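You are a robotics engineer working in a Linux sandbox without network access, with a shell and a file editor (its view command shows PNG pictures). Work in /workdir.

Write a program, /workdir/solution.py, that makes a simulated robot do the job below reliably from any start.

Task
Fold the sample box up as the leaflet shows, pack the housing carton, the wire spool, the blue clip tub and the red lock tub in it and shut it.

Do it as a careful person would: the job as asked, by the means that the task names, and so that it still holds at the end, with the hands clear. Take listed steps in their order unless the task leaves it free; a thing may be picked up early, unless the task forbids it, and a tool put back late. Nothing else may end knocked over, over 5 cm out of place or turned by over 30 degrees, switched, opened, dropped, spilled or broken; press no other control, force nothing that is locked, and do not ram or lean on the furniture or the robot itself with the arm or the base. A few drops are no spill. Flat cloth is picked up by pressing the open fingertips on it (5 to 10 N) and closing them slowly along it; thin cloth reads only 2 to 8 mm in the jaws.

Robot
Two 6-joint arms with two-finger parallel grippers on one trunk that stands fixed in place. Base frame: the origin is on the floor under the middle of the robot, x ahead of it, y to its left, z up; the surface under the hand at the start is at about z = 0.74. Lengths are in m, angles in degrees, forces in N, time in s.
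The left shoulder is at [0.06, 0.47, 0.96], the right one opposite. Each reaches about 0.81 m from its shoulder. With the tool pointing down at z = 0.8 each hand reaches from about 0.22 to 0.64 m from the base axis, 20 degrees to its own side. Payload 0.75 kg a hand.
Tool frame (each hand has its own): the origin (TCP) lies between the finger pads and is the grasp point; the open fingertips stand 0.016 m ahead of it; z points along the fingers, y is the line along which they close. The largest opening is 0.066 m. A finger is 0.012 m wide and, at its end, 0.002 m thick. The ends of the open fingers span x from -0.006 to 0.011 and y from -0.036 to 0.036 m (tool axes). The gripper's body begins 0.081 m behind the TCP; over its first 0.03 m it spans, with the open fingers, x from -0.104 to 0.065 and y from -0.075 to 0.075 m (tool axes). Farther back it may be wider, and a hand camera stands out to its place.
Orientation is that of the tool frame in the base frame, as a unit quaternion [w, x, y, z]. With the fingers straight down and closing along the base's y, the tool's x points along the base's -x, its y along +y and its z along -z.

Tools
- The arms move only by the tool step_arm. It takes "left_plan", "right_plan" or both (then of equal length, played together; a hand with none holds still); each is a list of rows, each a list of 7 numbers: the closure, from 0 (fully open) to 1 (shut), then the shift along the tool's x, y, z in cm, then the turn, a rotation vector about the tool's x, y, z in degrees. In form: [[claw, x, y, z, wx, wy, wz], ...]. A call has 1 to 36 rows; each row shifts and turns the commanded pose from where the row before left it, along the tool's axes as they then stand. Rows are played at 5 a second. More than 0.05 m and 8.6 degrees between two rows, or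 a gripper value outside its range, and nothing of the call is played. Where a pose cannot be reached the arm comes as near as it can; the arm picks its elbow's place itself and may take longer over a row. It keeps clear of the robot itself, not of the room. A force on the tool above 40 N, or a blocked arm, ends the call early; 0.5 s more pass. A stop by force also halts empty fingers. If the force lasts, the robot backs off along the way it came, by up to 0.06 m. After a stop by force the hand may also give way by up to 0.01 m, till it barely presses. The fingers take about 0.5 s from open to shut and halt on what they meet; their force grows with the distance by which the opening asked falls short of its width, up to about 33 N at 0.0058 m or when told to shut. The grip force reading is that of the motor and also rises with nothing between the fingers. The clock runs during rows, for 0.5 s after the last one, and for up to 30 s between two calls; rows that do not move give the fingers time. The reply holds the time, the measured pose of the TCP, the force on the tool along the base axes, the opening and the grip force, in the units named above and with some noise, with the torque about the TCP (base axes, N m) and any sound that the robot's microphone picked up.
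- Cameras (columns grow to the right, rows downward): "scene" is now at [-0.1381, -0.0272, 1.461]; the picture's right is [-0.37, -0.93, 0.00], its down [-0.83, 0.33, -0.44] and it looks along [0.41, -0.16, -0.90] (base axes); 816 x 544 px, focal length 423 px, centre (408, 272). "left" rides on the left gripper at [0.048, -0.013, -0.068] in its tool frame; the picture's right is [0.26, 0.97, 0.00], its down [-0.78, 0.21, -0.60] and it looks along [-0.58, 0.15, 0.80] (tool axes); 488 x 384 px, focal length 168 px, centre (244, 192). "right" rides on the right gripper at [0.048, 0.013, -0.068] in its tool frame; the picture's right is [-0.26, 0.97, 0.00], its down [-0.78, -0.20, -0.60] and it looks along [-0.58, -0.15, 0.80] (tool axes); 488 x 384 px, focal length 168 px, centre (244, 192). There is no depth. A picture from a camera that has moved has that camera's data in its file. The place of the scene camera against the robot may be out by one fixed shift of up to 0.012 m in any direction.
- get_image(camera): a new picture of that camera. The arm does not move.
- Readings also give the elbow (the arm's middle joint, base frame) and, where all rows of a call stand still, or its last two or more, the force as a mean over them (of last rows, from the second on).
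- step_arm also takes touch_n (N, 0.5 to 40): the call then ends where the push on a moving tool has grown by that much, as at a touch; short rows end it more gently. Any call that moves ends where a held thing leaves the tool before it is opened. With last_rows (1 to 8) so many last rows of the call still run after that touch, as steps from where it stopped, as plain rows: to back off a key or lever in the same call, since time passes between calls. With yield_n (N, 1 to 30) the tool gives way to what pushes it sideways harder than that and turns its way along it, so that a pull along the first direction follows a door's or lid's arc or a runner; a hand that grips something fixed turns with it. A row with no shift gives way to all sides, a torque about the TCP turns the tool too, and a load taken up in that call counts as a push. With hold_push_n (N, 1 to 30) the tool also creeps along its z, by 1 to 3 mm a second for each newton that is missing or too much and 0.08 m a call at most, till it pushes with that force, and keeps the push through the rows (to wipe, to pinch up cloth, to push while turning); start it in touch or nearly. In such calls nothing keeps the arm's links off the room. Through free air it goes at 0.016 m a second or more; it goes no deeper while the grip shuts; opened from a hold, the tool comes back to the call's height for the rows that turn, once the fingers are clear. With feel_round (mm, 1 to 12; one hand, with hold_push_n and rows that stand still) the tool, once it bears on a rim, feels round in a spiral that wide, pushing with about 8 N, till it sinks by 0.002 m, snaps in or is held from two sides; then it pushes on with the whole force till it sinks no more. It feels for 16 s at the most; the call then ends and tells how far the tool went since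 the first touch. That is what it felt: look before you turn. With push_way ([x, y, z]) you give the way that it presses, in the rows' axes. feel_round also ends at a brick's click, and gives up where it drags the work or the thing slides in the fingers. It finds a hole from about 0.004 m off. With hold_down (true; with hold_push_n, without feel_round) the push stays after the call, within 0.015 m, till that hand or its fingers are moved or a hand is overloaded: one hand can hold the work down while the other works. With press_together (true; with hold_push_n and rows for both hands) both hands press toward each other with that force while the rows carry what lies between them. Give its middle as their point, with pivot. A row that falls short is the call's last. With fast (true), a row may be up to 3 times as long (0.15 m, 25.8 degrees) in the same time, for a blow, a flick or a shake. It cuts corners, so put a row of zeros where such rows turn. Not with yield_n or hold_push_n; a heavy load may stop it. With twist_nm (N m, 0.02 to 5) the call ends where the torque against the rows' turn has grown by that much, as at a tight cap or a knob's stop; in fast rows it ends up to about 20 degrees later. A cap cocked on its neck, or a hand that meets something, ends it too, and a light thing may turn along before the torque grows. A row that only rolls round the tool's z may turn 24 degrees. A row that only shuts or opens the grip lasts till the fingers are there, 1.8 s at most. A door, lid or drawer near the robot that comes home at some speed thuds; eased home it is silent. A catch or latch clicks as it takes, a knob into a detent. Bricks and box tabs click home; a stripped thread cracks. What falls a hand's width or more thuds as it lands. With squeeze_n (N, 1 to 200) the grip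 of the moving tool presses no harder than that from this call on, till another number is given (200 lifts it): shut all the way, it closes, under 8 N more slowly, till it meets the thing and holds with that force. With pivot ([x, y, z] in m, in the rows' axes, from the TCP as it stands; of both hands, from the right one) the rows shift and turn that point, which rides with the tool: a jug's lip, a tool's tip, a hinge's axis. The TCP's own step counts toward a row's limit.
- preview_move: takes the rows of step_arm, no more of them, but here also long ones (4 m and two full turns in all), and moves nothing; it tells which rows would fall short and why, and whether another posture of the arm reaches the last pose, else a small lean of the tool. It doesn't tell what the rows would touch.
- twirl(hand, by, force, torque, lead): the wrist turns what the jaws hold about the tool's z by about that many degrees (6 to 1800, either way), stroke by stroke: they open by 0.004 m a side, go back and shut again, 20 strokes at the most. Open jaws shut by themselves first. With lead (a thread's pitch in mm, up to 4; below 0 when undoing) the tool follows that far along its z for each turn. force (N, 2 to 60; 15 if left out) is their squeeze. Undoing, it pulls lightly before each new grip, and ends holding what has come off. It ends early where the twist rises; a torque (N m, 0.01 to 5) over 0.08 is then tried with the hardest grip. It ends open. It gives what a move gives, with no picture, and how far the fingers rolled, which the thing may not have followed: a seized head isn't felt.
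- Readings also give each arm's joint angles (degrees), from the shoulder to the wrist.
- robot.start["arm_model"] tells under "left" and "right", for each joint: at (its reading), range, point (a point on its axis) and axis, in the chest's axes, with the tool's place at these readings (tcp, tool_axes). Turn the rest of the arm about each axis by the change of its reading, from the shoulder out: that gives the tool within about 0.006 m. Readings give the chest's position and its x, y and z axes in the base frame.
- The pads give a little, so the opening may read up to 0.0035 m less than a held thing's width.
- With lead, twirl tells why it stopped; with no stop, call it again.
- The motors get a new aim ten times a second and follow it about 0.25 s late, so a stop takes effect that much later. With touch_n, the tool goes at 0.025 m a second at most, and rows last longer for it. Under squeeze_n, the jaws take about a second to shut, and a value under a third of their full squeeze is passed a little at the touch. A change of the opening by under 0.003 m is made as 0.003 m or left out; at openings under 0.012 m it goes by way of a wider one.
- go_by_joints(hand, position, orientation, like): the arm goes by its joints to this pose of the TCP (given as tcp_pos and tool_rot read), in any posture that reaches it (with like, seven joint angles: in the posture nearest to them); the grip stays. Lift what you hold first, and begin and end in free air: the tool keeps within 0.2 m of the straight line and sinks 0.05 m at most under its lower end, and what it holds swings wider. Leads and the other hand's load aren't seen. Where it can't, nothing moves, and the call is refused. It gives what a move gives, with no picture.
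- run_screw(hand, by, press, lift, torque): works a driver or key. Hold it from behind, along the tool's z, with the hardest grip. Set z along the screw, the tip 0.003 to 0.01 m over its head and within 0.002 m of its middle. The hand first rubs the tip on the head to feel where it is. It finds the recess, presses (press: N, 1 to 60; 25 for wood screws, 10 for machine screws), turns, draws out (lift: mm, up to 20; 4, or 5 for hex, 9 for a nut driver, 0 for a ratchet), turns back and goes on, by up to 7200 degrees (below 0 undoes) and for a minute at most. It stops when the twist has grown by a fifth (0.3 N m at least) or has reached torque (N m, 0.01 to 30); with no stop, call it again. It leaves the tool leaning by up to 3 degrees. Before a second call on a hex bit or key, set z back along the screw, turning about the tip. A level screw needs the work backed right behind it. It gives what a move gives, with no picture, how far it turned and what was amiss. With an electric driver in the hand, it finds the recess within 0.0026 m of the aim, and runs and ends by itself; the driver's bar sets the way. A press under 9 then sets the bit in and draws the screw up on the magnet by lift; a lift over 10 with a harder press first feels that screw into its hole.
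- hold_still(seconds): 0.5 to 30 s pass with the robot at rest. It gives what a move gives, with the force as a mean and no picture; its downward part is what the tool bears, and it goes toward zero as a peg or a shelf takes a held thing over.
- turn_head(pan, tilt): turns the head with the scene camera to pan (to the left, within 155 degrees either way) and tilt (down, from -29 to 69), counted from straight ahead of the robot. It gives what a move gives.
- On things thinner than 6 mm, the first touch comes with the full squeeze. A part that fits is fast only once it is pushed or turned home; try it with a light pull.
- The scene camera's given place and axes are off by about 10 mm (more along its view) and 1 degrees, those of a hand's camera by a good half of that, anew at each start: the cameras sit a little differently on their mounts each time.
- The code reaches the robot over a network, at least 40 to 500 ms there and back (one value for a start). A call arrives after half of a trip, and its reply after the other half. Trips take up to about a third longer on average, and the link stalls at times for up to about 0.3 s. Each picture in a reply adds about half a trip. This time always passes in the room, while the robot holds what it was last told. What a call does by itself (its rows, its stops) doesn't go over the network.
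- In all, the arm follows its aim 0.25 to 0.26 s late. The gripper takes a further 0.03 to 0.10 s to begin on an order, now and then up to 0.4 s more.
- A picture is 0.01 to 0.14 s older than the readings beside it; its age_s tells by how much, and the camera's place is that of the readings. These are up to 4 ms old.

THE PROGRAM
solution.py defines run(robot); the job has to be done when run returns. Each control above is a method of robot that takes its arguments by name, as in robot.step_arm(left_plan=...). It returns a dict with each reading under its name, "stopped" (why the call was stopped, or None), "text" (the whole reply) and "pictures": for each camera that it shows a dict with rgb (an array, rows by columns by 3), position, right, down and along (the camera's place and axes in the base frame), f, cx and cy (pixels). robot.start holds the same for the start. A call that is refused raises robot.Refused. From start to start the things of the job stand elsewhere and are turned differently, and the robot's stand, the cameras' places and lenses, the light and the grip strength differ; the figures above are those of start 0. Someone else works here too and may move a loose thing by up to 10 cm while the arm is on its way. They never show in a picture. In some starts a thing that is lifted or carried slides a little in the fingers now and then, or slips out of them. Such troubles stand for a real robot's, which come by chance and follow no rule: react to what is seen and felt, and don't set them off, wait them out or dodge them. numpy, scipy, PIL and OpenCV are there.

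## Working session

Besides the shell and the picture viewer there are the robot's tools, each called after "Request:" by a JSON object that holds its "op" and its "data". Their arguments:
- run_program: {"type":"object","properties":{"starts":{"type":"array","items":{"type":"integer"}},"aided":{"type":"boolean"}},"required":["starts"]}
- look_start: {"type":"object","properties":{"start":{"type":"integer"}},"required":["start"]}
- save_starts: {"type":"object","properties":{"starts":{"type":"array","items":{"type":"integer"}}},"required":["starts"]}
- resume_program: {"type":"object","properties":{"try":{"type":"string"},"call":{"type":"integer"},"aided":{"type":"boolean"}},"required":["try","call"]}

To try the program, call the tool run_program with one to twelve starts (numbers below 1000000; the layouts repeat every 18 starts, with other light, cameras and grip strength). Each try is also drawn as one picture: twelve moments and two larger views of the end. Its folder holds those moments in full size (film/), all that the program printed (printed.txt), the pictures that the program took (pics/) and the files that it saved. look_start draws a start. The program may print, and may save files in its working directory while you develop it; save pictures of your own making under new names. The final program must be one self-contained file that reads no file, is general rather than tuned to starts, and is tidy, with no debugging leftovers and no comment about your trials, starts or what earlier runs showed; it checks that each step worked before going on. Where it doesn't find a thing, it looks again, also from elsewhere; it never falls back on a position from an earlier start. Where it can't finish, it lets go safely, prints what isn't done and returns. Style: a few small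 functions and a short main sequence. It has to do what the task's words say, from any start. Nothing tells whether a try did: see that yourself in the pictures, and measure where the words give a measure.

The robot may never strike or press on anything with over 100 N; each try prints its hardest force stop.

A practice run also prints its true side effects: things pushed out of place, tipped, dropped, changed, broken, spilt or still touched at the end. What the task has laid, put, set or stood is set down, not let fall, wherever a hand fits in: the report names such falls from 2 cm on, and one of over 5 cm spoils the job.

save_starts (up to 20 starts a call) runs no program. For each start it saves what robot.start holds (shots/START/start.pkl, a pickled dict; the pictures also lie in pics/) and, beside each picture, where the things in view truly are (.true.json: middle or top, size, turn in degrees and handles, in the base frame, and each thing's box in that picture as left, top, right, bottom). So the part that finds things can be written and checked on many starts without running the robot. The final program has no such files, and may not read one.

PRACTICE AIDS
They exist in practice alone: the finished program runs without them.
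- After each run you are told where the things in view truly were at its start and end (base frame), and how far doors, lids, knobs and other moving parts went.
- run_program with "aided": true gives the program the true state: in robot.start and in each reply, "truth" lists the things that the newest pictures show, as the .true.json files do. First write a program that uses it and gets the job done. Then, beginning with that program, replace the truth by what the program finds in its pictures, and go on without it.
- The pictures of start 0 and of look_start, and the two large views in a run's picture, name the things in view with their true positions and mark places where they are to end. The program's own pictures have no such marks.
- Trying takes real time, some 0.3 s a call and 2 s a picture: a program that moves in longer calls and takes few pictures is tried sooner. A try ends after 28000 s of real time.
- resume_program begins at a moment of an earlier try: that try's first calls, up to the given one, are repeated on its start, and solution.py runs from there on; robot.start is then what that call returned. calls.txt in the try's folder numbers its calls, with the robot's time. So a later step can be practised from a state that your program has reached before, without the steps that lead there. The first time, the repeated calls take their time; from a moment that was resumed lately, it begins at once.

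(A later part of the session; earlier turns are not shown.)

```bash
cd /workdir; cat src/a_base.py src/b_arm.py src/c_box.py
```

```text
"""Fold the sample box, pack the four parts in it and shut it.

Lengths are in mm, angles in degrees (joints in radians); poses are 4 x 4 matrices.
"""
from collections import namedtuple
from contextlib import suppress
from itertools import product

import cv2
import numpy as np
from scipy.optimize import least_squares
from scipy.spatial.transform import Rotation

X, Y, Z = np.eye(3)
TABLE = 740.0
CARD = 3.0
OPEN = 66.0


class Trouble(Exception):
    """A step did not work."""


def need(condition, complaint):
    if not condition:
        raise Trouble(complaint)


# ---------------------------------------------------------------- geometry

def sin(angle):
    return np.sin(np.radians(angle))


def cos(angle):
    return np.cos(np.radians(angle))


def unit(v):
    return v / (np.linalg.norm(v, axis=-1, keepdims=True) + 1e-12)


def distance(points, place):
    """The level distance of points from a place."""
    return np.linalg.norm(np.asarray(points)[..., :2] - place[:2], axis=-1)


def pose_of(rot, pos):
    pose = np.eye(4)
    pose[:3, :3], pose[:3, 3] = rot, pos
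    return pose


def shift(x=0.0, y=0.0, z=0.0):
    return pose_of(np.eye(3), (x, y, z))


def turn(axis, angle=1.0):
    return pose_of(cv2.Rodrigues(np.radians(angle) * np.asarray(axis, float))[0], 0)


def inv(pose):
    return pose_of(pose[:3, :3].T, -pose[:3, :3].T @ pose[:3, 3])


def apply(pose, points):
    return np.asarray(points) @ pose[:3, :3].T + pose[:3, 3]


def rotvec(pose):
    return Rotation.from_matrix(pose[:3, :3]).as_rotvec(degrees=True)


def blend(a, b, t):
    return pose_of((a @ turn(rotvec(inv(a) @ b), t))[:3, :3], (1 - t) * a[:3, 3] + t * b[:3, 3])


def strides(change, length, angle):
    """How many steps of at most this length and angle a change of pose takes."""
    return max(np.linalg.norm(change[:3, 3]) / length, np.linalg.norm(rotvec(change)) / angle)


def sweep(start, end, step=6.0):
    return np.linspace(start, end, int(abs(end - start) / step) + 2)


def tip(camera=1, finger=0.0):
    """The hand pointing down, closing along x, with a fingertip place at the origin.

    camera: the side (+y or -y) its camera is on; finger: that place's x from the jaws' middle.
    """
    axes = np.c_[camera * Y, camera * X, -Z]
    return shift(-finger) @ pose_of(axes, 0) @ shift(-3.4, 0, -16)


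def camera_pose(picture):
    axes = Rotation.from_matrix(np.c_[picture["right"], picture["down"], picture["along"]])
    return pose_of(axes.as_matrix(), 1e3 * np.array(picture["position"]))


def nudge(twist, pivot=(0, 0, 0)):
    """A small shift and turn (six numbers) about a pivot."""
    return shift(*twist[:3]) @ shift(*pivot) @ turn(twist[3:6]) @ inv(shift(*pivot))


def twist_of(change, pivot=(0, 0, 0)):
    return np.r_[apply(change, pivot) - pivot, rotvec(change)]

# ---------------------------------------------------------------- arms

Step = namedtuple("Step", "pose gap push rows pace on", defaults=(None, None, None, 1, 20.0, 0.0))
JOINTS = [0, 1, 3, 4, 5, 6]
ELBOW_UP = np.radians([50, 25, 75, 0, 70, 0])
STIFFNESS = 1e3 * np.array([55, 265, 227, 12, 37, 12])
HAND = list(product((-104, 65), (-75, 75), (-81, -111)))


class Arm:
    """One arm; its commands allow for joint offsets, sag, friction and the wanted push."""

    def __init__(self, name, start):
        model, chest = start["arm_model"][name], np.array(start["chest position"])
        self.name = name
        self.zero = np.radians(model["at"])[JOINTS]
        self.limits = np.radians(model["range"])[JOINTS]
        self.points = 1e3 * (np.array(model["point"])[JOINTS] + chest)
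        self.axes = unit(np.array(model["axis"])[JOINTS])
        axes = Rotation.from_matrix(np.transpose(model["tool_axes"])).as_matrix()
        self.home = pose_of(axes, 1e3 * (model["tcp"] + chest))
        self.shoulder = self.points[0]
        self.offset = np.zeros(6)
        self.read(start)
        self.given_mount = self.mount = inv(self.reading) @ camera_pose(start["pictures"][name])
        self.gap, self.way_back = self.opening, []
        self.settle(self.reading, self.joints)

    def read(self, reply):
        w, x, y, z = reply[self.name + "_tool_rot"]
        rot = Rotation.from_quat([x, y, z, w]).as_matrix()
        self.reading = pose_of(rot, 1e3 * np.array(reply[self.name + "_tcp_pos"]))
        self.joints = self.refine(np.radians(reply[self.name + "_joint angles"])[JOINTS],
                                  self.reading)
        self.opening = 1e3 * reply[self.name + "_opening"]
        self.grip = reply[self.name + "_grasp_force"]
        self.force = np.linalg.norm(reply[self.name + "_contact_force"])

    def settle(self, command, joints):
        self.command, self.wanted, self.heading = command, joints, np.zeros(6)
        self.aim, self.wrench = self.forward(joints + self.offset)[0], np.zeros(6)

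    def forward(self, joints):
        """The tool's pose and Jacobian at these joint angles."""
        pose, points, axes = np.eye(4), [], []
        for point, axis, angle in zip(self.points, self.axes, np.degrees(joints - self.zero)):
            points.append(apply(pose, point))
            axes.append(pose[:3, :3] @ axis)
            rot = turn(axis, angle)[:3, :3]
            pose = pose @ pose_of(rot, point - rot @ point)
        pose = pose @ self.home
        return pose, np.c_[np.cross(axes, pose[:3, 3] - points), axes].T

    def refine(self, joints, pose, damping=1e-4):
        """One Newton step of the joints towards this pose."""
        weights = np.repeat([1e-3, 1], 3)
        now, jac = self.forward(joints)
        error = weights * np.r_[pose[:3, 3] - now[:3, 3], np.radians(rotvec(pose @ inv(now)))]
        jac = weights[:, None] * jac
        change = np.linalg.solve(jac.T @ jac + damping * np.eye(6), jac.T @ error)
        return joints + change / max(1, np.abs(change).max() / 0.3)

    def inverse(self, pose, near=None):
        """Joint readings at which the tool truly has this pose."""
        joints = (ELBOW_UP if near is None else near) + self.offset
        for _ in range(60):
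            joints, before = self.refine(joints, pose, 1e-6), joints
            if np.abs(joints - before).max() < 1e-4:
                break
        miss = np.linalg.norm(self.forward(joints)[0][:3, 3] - pose[:3, 3])
        joints = joints - self.offset
        if near is None:
            joints = (joints + np.pi) % (2 * np.pi) - np.pi
        need(miss < 0.1 and (self.limits[:, 0] < joints).all() and (joints < self.limits[:, 1]).all(),
             f"the {self.name} hand cannot reach {pose[:3, 3].round()}")
        return joints

    def margin(self, path):
        """How far (degrees) the joints stay from their limits along a path of poses."""
        joints, least = None, np.inf
        try:
            for pose in path:
                x, _, z = apply(pose, HAND).T
                need(((x > 178) | (z > 848)).all(), "the robot's platform is in the way")
                joints = self.inverse(pose, joints)
                least = min(least, np.abs(joints[:, None] - self.limits).min())
        except Trouble:
            return -1.0
        return np.degrees(least)

    def easiest(self, paths):
        return max(paths, key=lambda key: self.margin(paths[key]))

    @property
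    def pose(self):
        return self.forward(self.joints + self.offset)[0]

    def command_for(self, joints, heading=0.0, wrench=(0,) * 6):
        jac = self.forward(joints)[1]
        lever = -jac[2] / 1e3
        sag = np.array([0, 2.7, 0.9, 2.6, 1.8, 0]) * lever
        friction = np.array([0.18, 0.25 + 1.7 * abs(lever[1]), 0.48, 0.18, 0.28, 0.24])
        lead = np.radians(friction * heading - sag) + jac.T @ wrench / STIFFNESS
        return self.forward(joints + lead)[0]

    def row(self, pose, gap, wrench):
        joints = self.inverse(pose, self.wanted)
        self.heading = np.clip(self.heading + np.degrees(joints - self.wanted) / 0.06, -1, 1)
        command = self.command_for(joints, self.heading, wrench)
        change = inv(self.command) @ command
        change = blend(np.eye(4), change, 1 / max(1, strides(change, 48, 8.4)))
        self.command, self.wanted = self.command @ change, joints
        closure = 1.0 if gap < 10 else max(0.0, 1 - gap / OPEN)
        return [float(v) for v in (closure, *change[:3, 3] / 10, *rotvec(change))]

    def rows(self, steps):
        rows = []
        for step in steps:
            pose = self.aim if step.pose is None else step.pose
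            gap = self.gap if step.gap is None else step.gap
            wrench = self.wrench
            if step.push is not None:
                force = -step.push * Z if np.isscalar(step.push) else np.array(step.push)
                wrench = np.r_[force, np.cross(pose[:3, :3] @ (3.4, step.on, 16), force)]
            count = int(np.ceil(max(step.rows, strides(inv(self.aim) @ pose, step.pace, 6.01))))
            for t in np.arange(1, count + 1) / count:
                rows.append(self.row(blend(self.aim, pose, t), self.gap + t * (gap - self.gap),
                                     self.wrench + t * (wrench - self.wrench)))
            self.aim, self.gap, self.wrench = pose, gap, wrench
        return rows


class Body:
    """Both arms and the link to the robot."""

    def __init__(self, robot, start):
        self.robot, self.clicks = robot, 0
        self.arms = self.left, self.right = Arm("left", start), Arm("right", start)

    def take(self, reply, moved):
        """Take in a reply; after a stop both arms are commanded to where they stand."""
        self.reply = reply
        self.clicks += reply["text"].count("click")
        for arm in self.arms:
            arm.read(reply)
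        if reply["stopped"]:
            for arm in self.arms:
                arm.command = arm.command_for(arm.joints)
            for arm in moved:
                arm.settle(arm.command, arm.joints)
                arm.gap = arm.opening
            raise Trouble(reply["stopped"])
        if "out of reach" in reply["text"]:
            need(all(strides(inv(arm.aim) @ arm.pose, 12, 8) < 1 for arm in moved), "a hand fell short")

    def jump(self, arm, pose):
        """Go through free air by the joints; this also pins down the commanded pose."""
        joints = arm.inverse(pose)
        command = arm.command_for(joints)
        x, y, z, w = Rotation.from_matrix(command[:3, :3]).as_quat().tolist()
        try:
            reply = self.robot.go_by_joints(
                hand=arm.name, position=(command[:3, 3] / 1e3).tolist(), orientation=[w, x, y, z],
                like=np.degrees(np.insert(joints, 2, 0)).tolist())
        except self.robot.Refused as refusal:
            raise Trouble(str(refusal)) from None
        arm.settle(command, joints)
        self.take(reply, [arm])

    def move(self, arm, *steps, **options):
        self.move_both({arm: steps}, **options)

    def move_both(self, plans, **options):
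        before = {arm: dict(vars(arm)) for arm in plans}
        try:
            plans = {arm: arm.rows(steps) for arm, steps in plans.items()}
        except Trouble:
            for arm in plans:
                vars(arm).update(before[arm])
            raise
        count = max(map(len, plans.values()))
        for rows in plans.values():
            rows += [rows[-1][:1] + [0.0] * 6] * (count - len(rows))
        for i in range(0, count, 36):
            part = {arm.name + "_plan": rows[i:i + 36] for arm, rows in plans.items()}
            self.take(self.robot.step_arm(**part, **options), plans)

    def stroke(self, arm, step, helper):
        """A step in which the card may slide out of the fingers while the helper holds the box."""
        for _ in range(4):
            try:
                return self.move(arm, step)
            except Trouble as trouble:
                need("left the tool" in str(trouble), str(trouble))
                self.move(helper, Step(rows=2))

    def release(self, arm, gap=24):
        arm.way_back = []
        self.move(arm, Step(gap=gap, push=0, rows=3), Step(arm.aim @ shift(z=-60)),
                  Step(gap=60, rows=2))

    def park(self, *arms):
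        for arm in arms or self.arms:
            spot = shift(230, 420 * np.sign(arm.shoulder[1]), 1060) @ turn(Z, 90) @ tip()
            if strides(inv(arm.aim) @ spot, 50, 20) > 1:
                self.jump(arm, spot)

    def let_go(self):
        """Set down what is held up, open the hands and lift them clear."""
        for arm in sorted(self.arms, key=lambda arm: (len(arm.way_back), -arm.pose[2, 3])):
            if arm.way_back and arm.opening > 1:
                arm.gap = 0
                with suppress(Trouble):
                    self.move(arm, *[Step(pose, pace=10) for pose in arm.way_back])
            if arm.pose[2, 3] < TABLE + 220:
                with suppress(Trouble):
                    if arm.opening > 1:
                        self.release(arm, np.clip(arm.opening + 14, 24, OPEN))
                with suppress(Trouble):
                    self.move(arm, Step(push=0), Step(shift(z=90) @ arm.aim), squeeze_n=200)

# ---------------------------------------------------------------- the box

def both_sides(half):
    return half + [(x, -y) for x, y in reversed(half)]


def mirrored(outline):
    return [(x, -y) for x, y in reversed(outline)]


def ear(length):
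    return [(0, 2.9), (length, 2.9), (length, 35.2), (length - 20.4, 45.3), (0, 45.3)]


WING = [(0, 4.4), (16.2, 12.6), (28.7, 28.4), (39.3, 49.1), (39.3, 131.4), (0, 146.7)]
# Each panel: parent, hinge place and heading in the parent, outline. A panel's x runs away
# from its hinge and its z is the normal of its inner face. The base's y points to the front wall.
PANELS = {
    "base": (None, (0, 0), 0, both_sides([(-86.5, -81.5), (86.5, -81.5)])),
    "far side": ("base", (86.5, 0), 0, both_sides([(0, -78), (47.2, -78)])),
    "near side": ("base", (-86.5, 0), 180, both_sides([(0, -78), (47.2, -78)])),
    "far front ear": ("far side", (0, 78), 90, mirrored(ear(60))),
    "far back ear": ("far side", (0, -78), -90, ear(55.2)),
    "near front ear": ("near side", (0, -78), -90, ear(60)),
    "near back ear": ("near side", (0, 78), 90, mirrored(ear(55.2))),
    "front": ("base", (0, 81.5), 90, both_sides([(0, -87.9), (47, -87.9)])),
    "top": ("front", (47, 0), 0, both_sides([(0, -87.9), (6.8, -87.9)])),
    "inner": ("top", (6.8, 0), 0, both_sides([(0, -82.8), (44.8, -82.8)])),
    "back": ("base", (0, -81.5), -90, both_sides([(0, -86.6), (47.1, -86.6)])),
    "lid": ("back", (47.1, 0), 0, both_sides([(0, -82), (152.9, -82)])),
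    "flap": ("lid", (152.9, 0), 0, both_sides([(0, -77.8), (39.2, -65.8)])),
    "far wing": ("lid", (0, 82), 90, mirrored(WING)),
    "near wing": ("lid", (0, -82), -90, WING),
}
HINGES = list(PANELS)[1:]
SLOT = [(29.6, 72.6), (29.6, 76.4), (65.3, 76.4), (65.3, 72.6)]
CUTS = {
    "base": [SLOT, [(-x, y) for x, y in reversed(SLOT)]],
    "inner": [both_sides([(0, -82.8), (44.8, -82.8), (44.8, -64.3), (47.8, -64.3),
                          (47.8, -30.7), (44.8, -30.7)])],
}
Edges = namedtuple("Edges", "points outward along motion free")


def lying(x, y, yaw):
    return shift(x, y, TABLE + CARD / 2) @ turn(Z, yaw)


def levelled(pose):
    return lying(*pose[:2, 3], rotvec(pose)[2])


class Box:
    """Where the blank lies and how far each crease is folded."""

    def __init__(self, pose, angles=None):
        self.pose, self.angles = pose, dict.fromkeys(HINGES, 0.0) | (angles or {})

    def bent(self, **angles):
        return Box(self.pose, self.angles | angles)

    def frame(self, name, angle=None):
        parent, place, heading, _ = PANELS[name]
        if parent is None:
            return self.pose
        angle = self.angles[name] if angle is None else angle
        return self.frame(parent) @ shift(*place) @ turn(Z, heading) @ turn(Y, -angle)

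    def frames(self):
        return np.array([self.frame(name) for name in PANELS])

    def nudged(self, change, pivot):
        angles = {name: self.angles[name] + step for name, step in zip(HINGES, change[6:])}
        return Box(nudge(change, pivot) @ self.pose, angles)

    def covers(self, eye, points):
        """For each panel and point: whether the panel lies between the eye and the point."""
        covered = []
        for frame, (*_, outline) in zip(self.frames(), PANELS.values()):
            start, ends = apply(inv(frame), eye), apply(inv(frame), points)
            share = (start[2] - np.sign(start[2]) * CARD / 2) / (start[2] - ends[:, 2] + 1e-9)
            hits = start + share[:, None] * (ends - start)
            ahead = (1 - share) * np.linalg.norm(ends - start, axis=1)
            covered.append((share > 0) & (ahead > 1) & inside(outline, hits))
        return np.array(covered)

    def rims(self):
        """Points on the cut edges and creases."""
        points, _, owner, _ = BORDERS
        frames = self.frames()[owner]
        return np.einsum("nij,nj->ni", frames[:, :3, :3], points) + frames[:, :3, 3]

    def standing(self):
        points = self.rims()
        return points[points[:, 2] > TABLE + 15]

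    def edges(self, eye):
        """The cut edges that can be seen from the eye, and the creases that form the outline."""
        _, outward, owner, crease = BORDERS
        frames, points = self.frames(), self.rims()
        rot = frames[owner, :3, :3]
        outward = np.einsum("nij,nj->ni", rot, outward)
        normal, ray = rot[:, :, 2], unit(points - eye)
        along, facing = np.cross(normal, outward), (ray * normal).sum(1, keepdims=True)
        aside = unit(np.cross(ray, along)) * np.sign(-facing)
        points = points + CARD / 2 * np.where(crease, aside, -np.sign(facing) * normal)
        free = ~self.covers(eye, eye + 9 * (points + CARD * aside - eye)).any(0)
        seen = ~self.covers(eye, points).any(0) & np.where(crease[:, 0], free, np.abs(facing[:, 0]) > 0.1)
        motion = np.cross(points[:, None] - frames[1:, :3, 3], frames[1:, :3, 1])
        motion *= np.radians(1) * CARRIED[owner][:, :, None]
        return Edges(*(v[seen] for v in (points, aside, along, motion, free)))


def inside(outline, points):
    corners = np.array(outline, float)
    sides, rays = np.roll(corners, -1, 0) - corners, points[:, None, :2] - corners
    return (sides[:, 0] * rays[..., 1] > sides[:, 1] * rays[..., 0]).all(1)


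def lineage(name):
    return [name] + lineage(PANELS[name][0]) if name else []


def dots(line, spacing):
    """Points along a line of corners, and the line's direction at each."""
    line = np.array(line, float)
    points, along = [], []
    for a, b in zip(line, line[1:]):
        count = max(1, int(np.linalg.norm(b - a) / spacing))
        points += list(np.linspace(a, b, count + 2)[1:-1])
        along += [unit(b - a)] * count
    return np.array(points), np.array(along)


def borders():
    """Points round the panels: place, outward direction, panel number, and whether on a crease."""
    flat, found = Box(np.eye(4)).frames(), []
    outlines = [outline for *_, outline in PANELS.values()]
    for number, name in enumerate(PANELS):
        for line in CUTS.get(name, [outlines[number]]):
            points, along = dots([(x, y, 0) for x, y in line + line[:1]], 4)
            outward = np.cross(along, Z)
            beyond = apply(flat[number], points + outward / 2)
            joined = np.any([inside(outline, apply(inv(frame), beyond)) for frame, outline
                             in zip(flat, outlines)], 0) & (name != "base")
            keep = ~joined | (points[:, 0] == 0)
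            found.append([v[keep] for v in (points, outward, np.full(len(keep), number),
                                            joined[:, None])])
    return [np.concatenate(part) for part in zip(*found)]


BORDERS = borders()
CARRIED = np.array([[hinge in lineage(name) for hinge in HINGES] for name in PANELS])
```

```bash
cd /workdir; cat src/d_see.py src/d2_find.py src/e_look.py
```

```text
# ---------------------------------------------------------------- seeing

Fit = namedtuple("Fit", "model cover support")
Shot = namedtuple("Shot", "arm joints seen pivot weight stay")


def sample(image, pixels):
    return cv2.remap(image, *np.moveaxis(pixels, -1, 0).astype("f4"), cv2.INTER_LINEAR,
                     borderMode=cv2.BORDER_REPLICATE)


class Picture:
    """A picture, its camera's pose, and maps of where it shows card and robot."""

    def __init__(self, data, pose, gains=1.0):
        self.pose, self.focal = pose, data["f"]
        self.centre = np.array([data["cx"], data["cy"]]) - 0.5
        self.rgb = cv2.GaussianBlur((data["rgb"] * gains).astype("f4"), (0, 0), 0.6)
        smooth = cv2.GaussianBlur(self.rgb, (0, 0), 1)
        red, green, blue = smooth.transpose(2, 0, 1)
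        total = smooth.sum(2) + 15
        warm, ruddy = (red - blue) / total, (red - green) / total
        card = (warm > 0.09) & (warm < 0.32) & (ruddy > 0.03) & (ruddy < 0.15) & (total > 110)
        black = ((smooth.max(2) < 62) & (red - blue < 20)).astype("u1")
        patch = np.ones((7, 7), "u1")
        self.robot = cv2.dilate(cv2.morphologyEx(black, cv2.MORPH_OPEN, patch), patch).astype("f4")
        self.card = card.astype("f4")
        self.tan = np.maximum(self.rgb[..., 0] - self.rgb[..., 2], 0) + 0.15 * self.rgb[..., 1]
        self.rough = cv2.morphologyEx(np.log(self.rgb + 15), cv2.MORPH_GRADIENT, np.ones((3, 3))).max(2)

    def project(self, points):
        local = apply(inv(self.pose), points)
        return self.focal * local[..., :2] / np.maximum(local[..., 2:], 1e-3) + self.centre

    def shows(self, pixels):
        return ((pixels > 2) & (pixels < 2 * self.centre - 2)).all(-1)

    def card_edge(self, lines):
        """How sharply card ends at each place along lines of pixels."""
        tan = sample(self.tan, lines)
        drop = tan[:, 4:-8] - tan[:, 8:-4]
        good = (sample(self.card, lines[:, :-12]) > 0.5) & (drop > 0.15 * (tan[:, 4:-8] + 10))
        return drop, good & (sample(self.robot, lines[:, 6:-6]) < 0.1)

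    def finger_edge(self, lines):
        light = sample(self.rgb.max(2), lines)
        rise = light[:, 8:-4] - light[:, 4:-8]
        return rise, (light[:, :-12].clip(62) == 62) & (rise > 15)

    def match(self, edges, detector, reach):
        """For the edge points in view: the way across each, and how far off the edge is seen."""
        pixels = self.project(edges.points)
        view = self.shows(pixels)
        if detector == self.card_edge and view.any():
            view[view] = sample(self.robot, pixels[view, None])[:, 0] < 0.1
        edges, pixels = Edges(*(v[view] for v in edges)), pixels[view]
        if not view.any():
            return edges, pixels, np.zeros(0)
        along = self.project(edges.points + 0.1 * edges.along) - pixels
        across = unit(np.c_[along[:, 1], -along[:, 0]])
        out = self.project(edges.points + 0.1 * edges.outward) - pixels
        across *= np.sign((across * out).sum(1))[:, None]
        steps = np.arange(-reach - 3, reach + 3.1, 0.5)
        lines = pixels[:, None] + steps[:, None] * across[:, None]
        strength, good = detector(lines)
        steps = steps[6:-6]
        score = strength * (good & self.shows(lines[:, 6:-6])) * np.exp(-0.75 * (steps / reach) ** 2)
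        rows, peak = np.arange(len(pixels)), score.argmax(1)
        best = peak.clip(1, len(steps) - 2)
        a, b, c = (strength[rows, best + k] for k in (-1, 0, 1))
        offset = steps[best] + 0.5 * np.clip(0.5 * (a - c) / np.minimum(a - 2 * b + c, -1e-6), -1, 1)
        offset += 0.4 * (detector == self.card_edge)
        return edges, across, np.where((peak == best) & (score[rows, peak] > 0), offset, np.nan)

    def fit(self, model, spread, pivot, detector, reaches=(16, 10, 6, 4, 3, 2)):
        """Shift, turn and bend a model, within its spread, till its edges lie on those seen."""
        eye, prior = self.pose[:3, 3], np.diag(np.maximum(spread, 1e-3) ** -2.0)
        total = np.zeros(len(spread))
        for reach in reaches:
            edges, across, offset = self.match(model.edges(eye), detector, reach)
            found, offset = np.isfinite(offset), np.nan_to_num(offset)
            local = apply(inv(self.pose), edges.points)
            slope = np.c_[across, -(across * local[:, :2]).sum(1) / local[:, 2]]
            slope = (slope * self.focal / local[:, 2:]) @ self.pose[:3, :3].T
            jac = np.c_[slope, np.radians(np.cross(edges.points - pivot, slope)),
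                        np.einsum("nki,ni->nk", edges.motion, slope)]
            change = np.zeros(len(spread))
            for scale in np.maximum(0.5, 0.5 * reach * 0.8 ** np.arange(8)):
                error = offset - jac @ change
                weight = found / (1 + (error / scale) ** 2) ** 2 / max(scale, 1.5) ** 2
                information = jac.T @ (jac * weight[:, None]) + prior
                change = np.linalg.solve(information, jac.T @ (weight * offset) - prior @ total)
            model, total = model.nudged(change, pivot), total + change
        near = (found & (np.abs(offset - jac @ change) < 1))[edges.free]
        return Fit(model, np.linalg.inv(information), near.sum() / (len(near) + 8))

    def evidence(self, box):
        """How well a box's cut edges fall on places where the picture is not plain."""
        points = box.rims()[~BORDERS[3][:, 0]]
        pixels = self.project(points)[:, None]
        seen = (self.shows(pixels) & (sample(self.robot, pixels) < 0.1))[:, 0]
        seen &= ~box.covers(self.pose[:3, 3], points + 3 * unit(self.pose[:3, 3] - points)).any(0)
        return seen @ (np.minimum(sample(self.rough, pixels)[:, 0] / 0.3, 1) - 0.55)

    def top_view(self, image, points):
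        """An image's values at a grid of points, and whether each point is in the picture."""
        pixels = self.project(points)
        return sample(image, pixels), self.shows(pixels)


def grid(middle, half, cell):
    """Points on a level patch; rows run along x, columns along y."""
    rows, columns = (np.broadcast_to(half, 2) // cell).astype(int)
    x, y = cell * np.mgrid[-rows:rows + 1, -columns:columns + 1]
    return np.dstack([x, y, 0 * x]) + np.asarray(middle, float)


def matches(image, stamp):
    return cv2.filter2D(image.astype("f4"), -1, stamp.astype("f4"), borderType=cv2.BORDER_CONSTANT)


def colour_gains(data):
    """Gains that make the table a middle grey in this camera."""
    picture = Picture(data, camera_pose(data))
    colours, view = picture.top_view(picture.rgb, grid((390, -75, TABLE), (110, 525), 5))
    colours = colours[view]
    light = np.percentile(colours.sum(1), 80)
    colours = colours[colours.sum(1) > 0.35 * light]
    colours = colours[np.argsort(colours[:, 0] / (colours[:, 2] + 1))]
    grey = colours[len(colours) // 16:len(colours) // 4].mean(0)
    return grey.mean() / grey * 370 / light


class Fingers:
    """The outline of the open fingertips, as the hand's camera sees it."""

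    OUTLINE = [(15.8, 41, -14), (8.6, 32.9, 15.8), (-1.8, 33.1, 16), (-7.5, 33.1, -14)]

    def __init__(self, pose):
        self.pose = pose

    def nudged(self, change, pivot):
        return Fingers(nudge(change, pivot) @ self.pose)

    def edges(self, eye):
        points, along = (np.r_[v, v * (1, -1, 1)] for v in dots(self.OUTLINE, 2))
        middle = np.c_[np.full(len(points), 4), 35 * np.sign(points[:, 1]), np.zeros(len(points))]
        rot = self.pose[:3, :3]
        return Edges(apply(self.pose, points), unit(points - middle) @ rot.T, along @ rot.T,
                     np.zeros((len(points), 0, 3)), np.ones(len(points), bool))


def explain(arms, shots, stays):
    """Find the joint offsets and camera mounts that explain the shots of the lying box.

    stays: the box's rough pose for each time that it lay still; returns the true ones.
    """
    spread = np.r_[[2, 2, 2, 3, 3, 6, 6, 6, 6, 0.7, 0.7, 0.7] * 2, [15, 15, 3] * len(stays)]

    def unpack(x):
        offsets = {arm: np.radians(x[12 * i:12 * i + 6]) for i, arm in enumerate(arms)}
        mounts = {arm: arm.given_mount @ nudge(x[12 * i + 6:12 * i + 12])
                  for i, arm in enumerate(arms)}
        boxes = [stay @ shift(dx, dy) @ turn(Z, yaw)
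                 for stay, (dx, dy, yaw) in zip(stays, x[24:].reshape(-1, 3))]
        return offsets, mounts, boxes

    def errors(x):
        offsets, mounts, boxes = unpack(x)
        parts = [x / spread]
        for shot in shots:
            eye = mounts[shot.arm]
            if shot.stay is not None:
                tool = shot.arm.forward(shot.joints + offsets[shot.arm])[0]
                eye = inv(boxes[shot.stay]) @ tool @ eye
            parts.append(shot.weight @ twist_of(inv(shot.seen) @ eye, shot.pivot))
        return np.concatenate(parts)

    offsets, mounts, boxes = unpack(least_squares(errors, 0 * spread, loss="soft_l1", f_scale=3).x)
    for arm in arms:
        arm.offset, arm.mount = offsets[arm], mounts[arm]
        arm.aim = arm.forward(arm.wanted + arm.offset)[0]
    return boxes


def shot_of(arm, picture, fit, pivot, slack, stay):
    """What a fit tells about the camera's pose against the model, in the camera's axes."""
    rot = np.kron(np.eye(2), picture.pose[:3, :3])
    cover = rot.T @ fit.cover[:6, :6] @ rot + np.diag(np.repeat(slack, 3) ** 2)
    return Shot(arm, arm.joints, inv(fit.model.pose) @ picture.pose, apply(inv(picture.pose), pivot),
                np.linalg.inv(np.linalg.cholesky(cover)), stay)


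# ---------------------------------------------------------------- finding things

BENCH = shift(450, 0, TABLE)
CELL = 5
PLAN = grid(BENCH[:3, 3], (300, 550), CELL)
HEIGHT = 22.0
# Each part: half its length and width, the radius of its corners, its rim's and its core's colour.
PARTS = {
    "housing carton": ((27, 19), 0, "pale", "pale"),
    "wire spool": ((22, 22), 22, "dark", "yellow"),
    "blue clip tub": ((22, 22), 22, "blue", "pale"),
    "red lock tub": ((22, 22), 22, "red", "pale"),
}


def shadow(box, points, eye):
    """Which points of a grid the box hides from an eye."""
    return box.covers(eye, points.reshape(-1, 3) - Z).any(0).reshape(points.shape[:2])


def find_box(picture, box, radius, turned, cell=6):
    """The box's rough pose within a distance and an angle of where it is thought to be."""
    middle = np.r_[box.pose[:2, 3], TABLE]
    points, patch = grid(middle, radius + 380, cell), grid(middle, 380, cell)
    shown, view = picture.top_view((2 * picture.card - 1) * (1 - picture.robot), points)
    allowed, best = np.linalg.norm(points - middle, axis=2) < radius, (0, None)
    for yaw in sweep(-turned, turned, 4):
        stamp = shadow(Box(box.pose @ turn(Z, yaw), box.angles), patch, picture.pose[:3, 3])
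        score = allowed * matches(shown * view, stamp / stamp.sum())
        if score.max() > best[0]:
            place = points.reshape(-1, 3)[score.argmax()]
            best = score.max(), lying(*place[:2], rotvec(box.pose)[2] + yaw)
    return Box(best[1], box.angles) if best[0] > 0.1 else box


def colours(rgb, view, cell):
    """Where a top view has each of the parts' colours."""
    red, green, blue = rgb.transpose(2, 0, 1)
    total, light, white = rgb.sum(2) + 15, rgb.max(2), rgb.min(2)
    lit = view & (light > 62)

    def ground(image):
        image = np.where(lit, image, np.median(image[lit]))
        return cv2.medianBlur(image.clip(0, 255).astype("u1"), int(110 / cell) | 1)

    unlettered = cv2.morphologyEx(white, cv2.MORPH_CLOSE, np.ones((int(8 / cell) | 1,) * 2))
    return {"pale": unlettered > 1.2 * ground(white),
            "dark": (light < 0.65 * ground(light)) & (red - blue < 0.2 * light + 10),
            "yellow": np.minimum(red, green) - blue > 0.2 * total,
            "blue": blue - red > 0.15 * total, "red": red - np.maximum(green, blue) > 0.17 * total}


def outside(name, yaw, points):
    """How far points lie outside the outline of a part at the origin."""
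    half, corner = PARTS[name][:2]
    beyond = np.abs(apply(turn(Z, -yaw), points)[..., :2]) - half + corner
    return np.linalg.norm(beyond.clip(0), axis=-1) + beyond.max(-1).clip(max=0) - corner


def match_part(picture, name, near, half, cell, yaws):
    """The best place for a part's rim, core and surroundings in a top view, and its score."""
    rim_colour, core_colour = PARTS[name][2:]
    top = near[:3, 3] + HEIGHT * Z
    points, patch = grid(top, np.add(half, 50), cell), grid((0, 0, 0), 60, cell)
    rgb, view = picture.top_view(picture.rgb, points)
    if not (view & (rgb.max(2) > 62)).any():
        return 0.0, near
    has, ray, best = colours(rgb, view, cell), picture.pose[:3, 3] - top, (0.0, near)
    core = outside(name, 0, patch) < -12
    cored = np.minimum(2 * matches(has[core_colour] & view, core / core.sum()), 1)
    cored *= 1 - 0.1 * distance(points, top) / max(110, np.max(half))
    for yaw in yaws:
        swept = [outside(name, yaw, patch - t * ray / ray[2]) for t in np.linspace(0, HEIGHT, 5)]
        rim, band = np.abs(swept[0] + 3) < 3, np.abs(np.min(swept, 0) - 4) < 4
        score = cored * matches(has[rim_colour] & view, rim / rim.sum() - band / band.sum())
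        if score.max() > best[0]:
            place = points.reshape(-1, 3)[score.argmax()] - HEIGHT * Z
            best = score.max(), shift(*place) @ turn(Z, yaw)
    return best


def find_part(picture, name, near, half):
    """A part's pose, if it is seen on the level of a given pose and within `half` of it."""
    rounded = PARTS[name][1]
    for span, enough in [(12, 0.65), (half, 0.35 if rounded else 0.8)]:
        _, pose = match_part(picture, name, near, span, 3, [0] if rounded else range(0, 180, 15))
        score, pose = match_part(picture, name, pose, 16, 1.5, [0] if rounded else range(0, 180, 3))
        if score > enough:
            return pose
    return None


def clearance(taken):
    """How far each place on PLAN lies from the nearest one taken."""
    return CELL * cv2.distanceTransform((~taken).astype("u1"), cv2.DIST_L2, 5)


def bare_table(picture, things, blur=1):
    """Where on PLAN the table is seen bare: the plain grey patch that lies round these things.

    Whatever is less than half as wide as the blur (in cells) is overlooked.
    """
    rgb, view = picture.top_view(picture.rgb, PLAN)
    rgb = cv2.medianBlur(rgb.clip(0, 255).astype("u1"), blur).astype("f4")
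    light = np.log(rgb.sum(2) + 15)
    grey = (np.ptp(rgb, axis=2) < 0.16 * rgb.max(2)) & (light > np.log(150))
    even = cv2.morphologyEx(light, cv2.MORPH_GRADIENT, np.ones((3, 3))) < 0.16
    plain = cv2.morphologyEx((view & grey & even).astype("u1"), cv2.MORPH_OPEN, np.ones((3, 3)))
    labels = cv2.connectedComponents(plain)[1]
    return labels == np.bincount(labels[things], labels[things] > 0).argmax()


# ---------------------------------------------------------------- looking about

# Views for calibration: target on the blank, lean away from and across the arm, roll, distance.
VIEWS = [(0, 30, 15, 0, 0, 170), (-60, 60, 25, 20, 100, 120), (50, 70, 5, -25, -110, 120),
         (-50, -90, 0, -20, 40, 110), (40, 110, 35, 0, -50, 100), (30, -70, 10, 15, 150, 110)]


def pointing(way, camera):
    """Tool axes with the fingers along one direction and the camera towards another."""
    side = unit(np.cross(way, camera))
    return pose_of(np.c_[np.cross(side, way), side, way], 0)


def viewpoint(arm, target, away, across, roll, span):
    """A pose from which the hand's camera sees the target, as far as the arm reaches."""
    out = unit((target - arm.shoulder) * (1, 1, 0))
    way = unit(out * sin(away) + np.cross(Z, out) * sin(across) - Z * cos(away))
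    place = target - way * span
    beyond = distance(place - 150 * way, arm.shoulder) - 520
    if beyond > 0:
        place = place - beyond * out + Z * min(beyond / 3, 60)
        way = unit(way + 0.6 * min(beyond / 150, 1) * out)
    return shift(*place) @ pointing(way, -out) @ turn(Z, roll)


def best_fit(picture, boxes, spread, pivot, reach):
    """Fit each box; the first is preferred unless the picture speaks for another."""
    fits = [picture.fit(box, spread, pivot, picture.card_edge, (reach, 16, 10, 6, 4, 3, 2))
            for box in boxes]
    return max(fits, key=lambda fit: picture.evidence(fit.model) + 40 * fit.support + 4 * (fit is fits[0]))


def maybe(creases, *rests):
    """Angles at which a crease, or a chain of them, may have come to rest."""
    return [dict(zip(creases.split(", "), np.atleast_1d(angles))) for angles in rests]


def any_rest(crease):
    return maybe(crease, 0, 12, 25, 42, 60, 80)


FRONT_RESTS = maybe("front, top, inner", (0, 0, 0), (27, 1, 1), (45, 10, 5), (50, 45, 8),
                    (50, 55, 35), (50, 52, 60), (90, 85, 95))
LID_RESTS = maybe("back, lid", (0, 0), (14, 2), (16, 26), (36, 3), (45, 25), (45, 45), (88, 75), (88, 92))


class Looker(Body):
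    """Knows where the box and the parts are."""

    def __init__(self, robot, start):
        super().__init__(robot, start)
        self.gains = {name: colour_gains(data) for name, data in start["pictures"].items()}
        self.shots, self.stays, self.fingers, self.brightest = [], [], {}, {}
        self.box, self.parts, self.packed = Box(lying(400, -150, 0)), {}, False
        self.scene_error, self.shunned, self.creased = np.eye(4), [], set()

    def picture(self, arm):
        data = self.robot.get_image(camera=arm.name)["pictures"][arm.name]
        arm.joints = arm.refine(arm.joints, camera_pose(data) @ inv(arm.given_mount))
        return Picture(data, arm.pose @ arm.mount, self.gains[arm.name])

    def overview(self):
        self.park()
        data = self.robot.get_image(camera="scene")["pictures"]["scene"]
        return Picture(data, inv(self.scene_error) @ camera_pose(data), self.gains["scene"])

    def lookouts(self):
        """Pictures of the whole bench, from one place after the other."""
        yield self.overview()
        for arm in self.arms:
            self.jump(arm, viewpoint(arm, np.r_[380, arm.shoulder[1] / 4, TABLE], 0, 0, 0, 260))
            picture = self.picture(arm)
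            self.park(arm)
            yield picture

    def spread(self, slid, tilt, unsure=()):
        return np.r_[slid, slid, 3 * tilt, tilt, tilt, slid / 3,
                     [8 if name in unsure else 2 if self.box.angles[name] > 3 else 0.2
                      for name in HINGES]]

    def search(self, picture, radius=160, turned=32, tilt=0.4):
        """The box as a picture of the whole bench shows it."""
        rough = find_box(picture, Box(levelled(self.box.pose), self.box.angles), radius, turned)
        fit = best_fit(picture, [rough], self.spread(10, tilt), picture.pose[:3, 3], 16)
        self.note_fit(None, picture, fit)
        return fit

    def take_stock(self):
        """Find the box and the loose parts; a part that is hidden stays where it was last seen."""
        found = False
        for picture in self.lookouts():
            if not found:
                fit = self.search(picture)
                found = fit.support > 0.45
                self.box = Box(levelled(fit.model.pose), self.box.angles) if found else self.box
            for name in [] if self.packed else PARTS:
                area = (self.parts[name], 130) if name in self.parts else (BENCH, (240, 480))
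                pose = find_part(picture, name, *area)
                if pose is not None:
                    self.parts[name] = pose
            if found and len(self.parts) == len(PARTS):
                return picture
        raise Trouble(f"not to be seen: {', '.join(PARTS.keys() - self.parts) or 'the box'}")

    def calibrate(self, views):
        """Look at the lying box from several postures and learn the arms' and cameras' errors."""
        before = self.search(self.overview(), *((160, 32) if self.stays else (350, 180)), 1.2)
        need(before.support > 0.45, "the box is not to be seen")
        self.box = Box(levelled(before.model.pose), self.box.angles)
        self.stays.append(self.box.pose)
        earlier = list(self.shots)
        for arm in self.right, self.left:
            for x, y, *view in views:
                with suppress(Trouble):
                    self.jump(arm, viewpoint(arm, apply(self.box.pose, (x, y, 0)), *view))
                    self.shoot(arm)
            self.park(arm)
        picture = self.overview()
        after = best_fit(picture, [before.model], self.spread(2, 0.2), picture.pose[:3, 3], 16)
        if after.support < 0.45 or strides(inv(before.model.pose) @ after.model.pose, 3, 1) > 1:
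            self.shots = earlier
            self.adjust()
            raise Trouble("the box moved while it was looked at")
        for arm in self.arms:
            need(sum(shot.arm is arm for shot in self.shots) > 2, f"the {arm.name} camera saw too little")
            self.find_fingers(arm)
        self.adjust()
        self.scene_error = self.scene_error @ after.model.pose @ inv(self.box.pose)

    def shoot(self, arm):
        """Add a picture of the box to the calibration."""
        picture, pivot = self.picture(arm), arm.pose[:3, 3]
        brightest = self.brightest.setdefault(arm, picture)
        brightest.rgb = np.maximum(brightest.rgb, picture.rgb)
        known = sum(shot.arm is arm for shot in self.shots) > 2
        boxes = [self.box] if known else [self.box, find_box(picture, self.box, 70, 12)]
        spread = np.r_[np.repeat([4, 1.5] if known else [12, 4], 3), self.spread(0, 0)[6:]]
        fit = best_fit(picture, boxes, spread, pivot, 24)
        self.note_fit(arm, picture, fit)
        if fit.support > 0.4:
            self.shots.append(shot_of(arm, picture, fit, pivot, (0.5, 0.17), len(self.stays) - 1))
            self.adjust()

    def find_fingers(self, arm):
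        """Place the hand's camera against its open fingers, which stay dark in all its pictures."""
        if arm not in self.fingers:
            picture = self.brightest[arm]
            picture.pose = arm.mount
            fit = picture.fit(Fingers(np.eye(4)), np.repeat([4, 0.7], 3), 0 * Z, picture.finger_edge)
            self.note_fit(arm, picture, fit)
            self.fingers[arm] = shot_of(arm, picture, fit, 0 * Z, (0.2, 0.1), None)

    def adjust(self):
        self.stays = explain(self.arms, self.shots + list(self.fingers.values()), self.stays)
        self.box = Box(self.stays[-1], self.box.angles)

    def note_fit(self, *a):
        pass

    def glance(self, arm, *doubts, slid=6):
        """Update the box if the hand's picture shows it well; each doubt lists other angles."""
        picture, box = self.picture(arm), self.box
        for others in doubts or [[]]:
            box = Box(levelled(box.pose), box.angles)
            boxes = [box] + [box.bent(**angles) for angles in others]
            spread = self.spread(slid, 0.4, set().union(*others))
            fit = best_fit(picture, boxes, spread, arm.pose[:3, 3], 4 * slid)
            box = fit.model
        self.note_fit(arm, picture, fit)
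        if fit.support > 0.35:
            self.box = box
        return fit.support > 0.35

    def see(self, arm, *doubts):
        need(self.glance(arm, *doubts), "the box is not where it should be")

    def inspect(self, arm, y, *doubts):
        """See the box from well above its near side."""
        self.jump(arm, self.box.pose @ shift(-70, y, 200) @ turn(Z, 90) @ tip())
        self.see(arm, *doubts)
```

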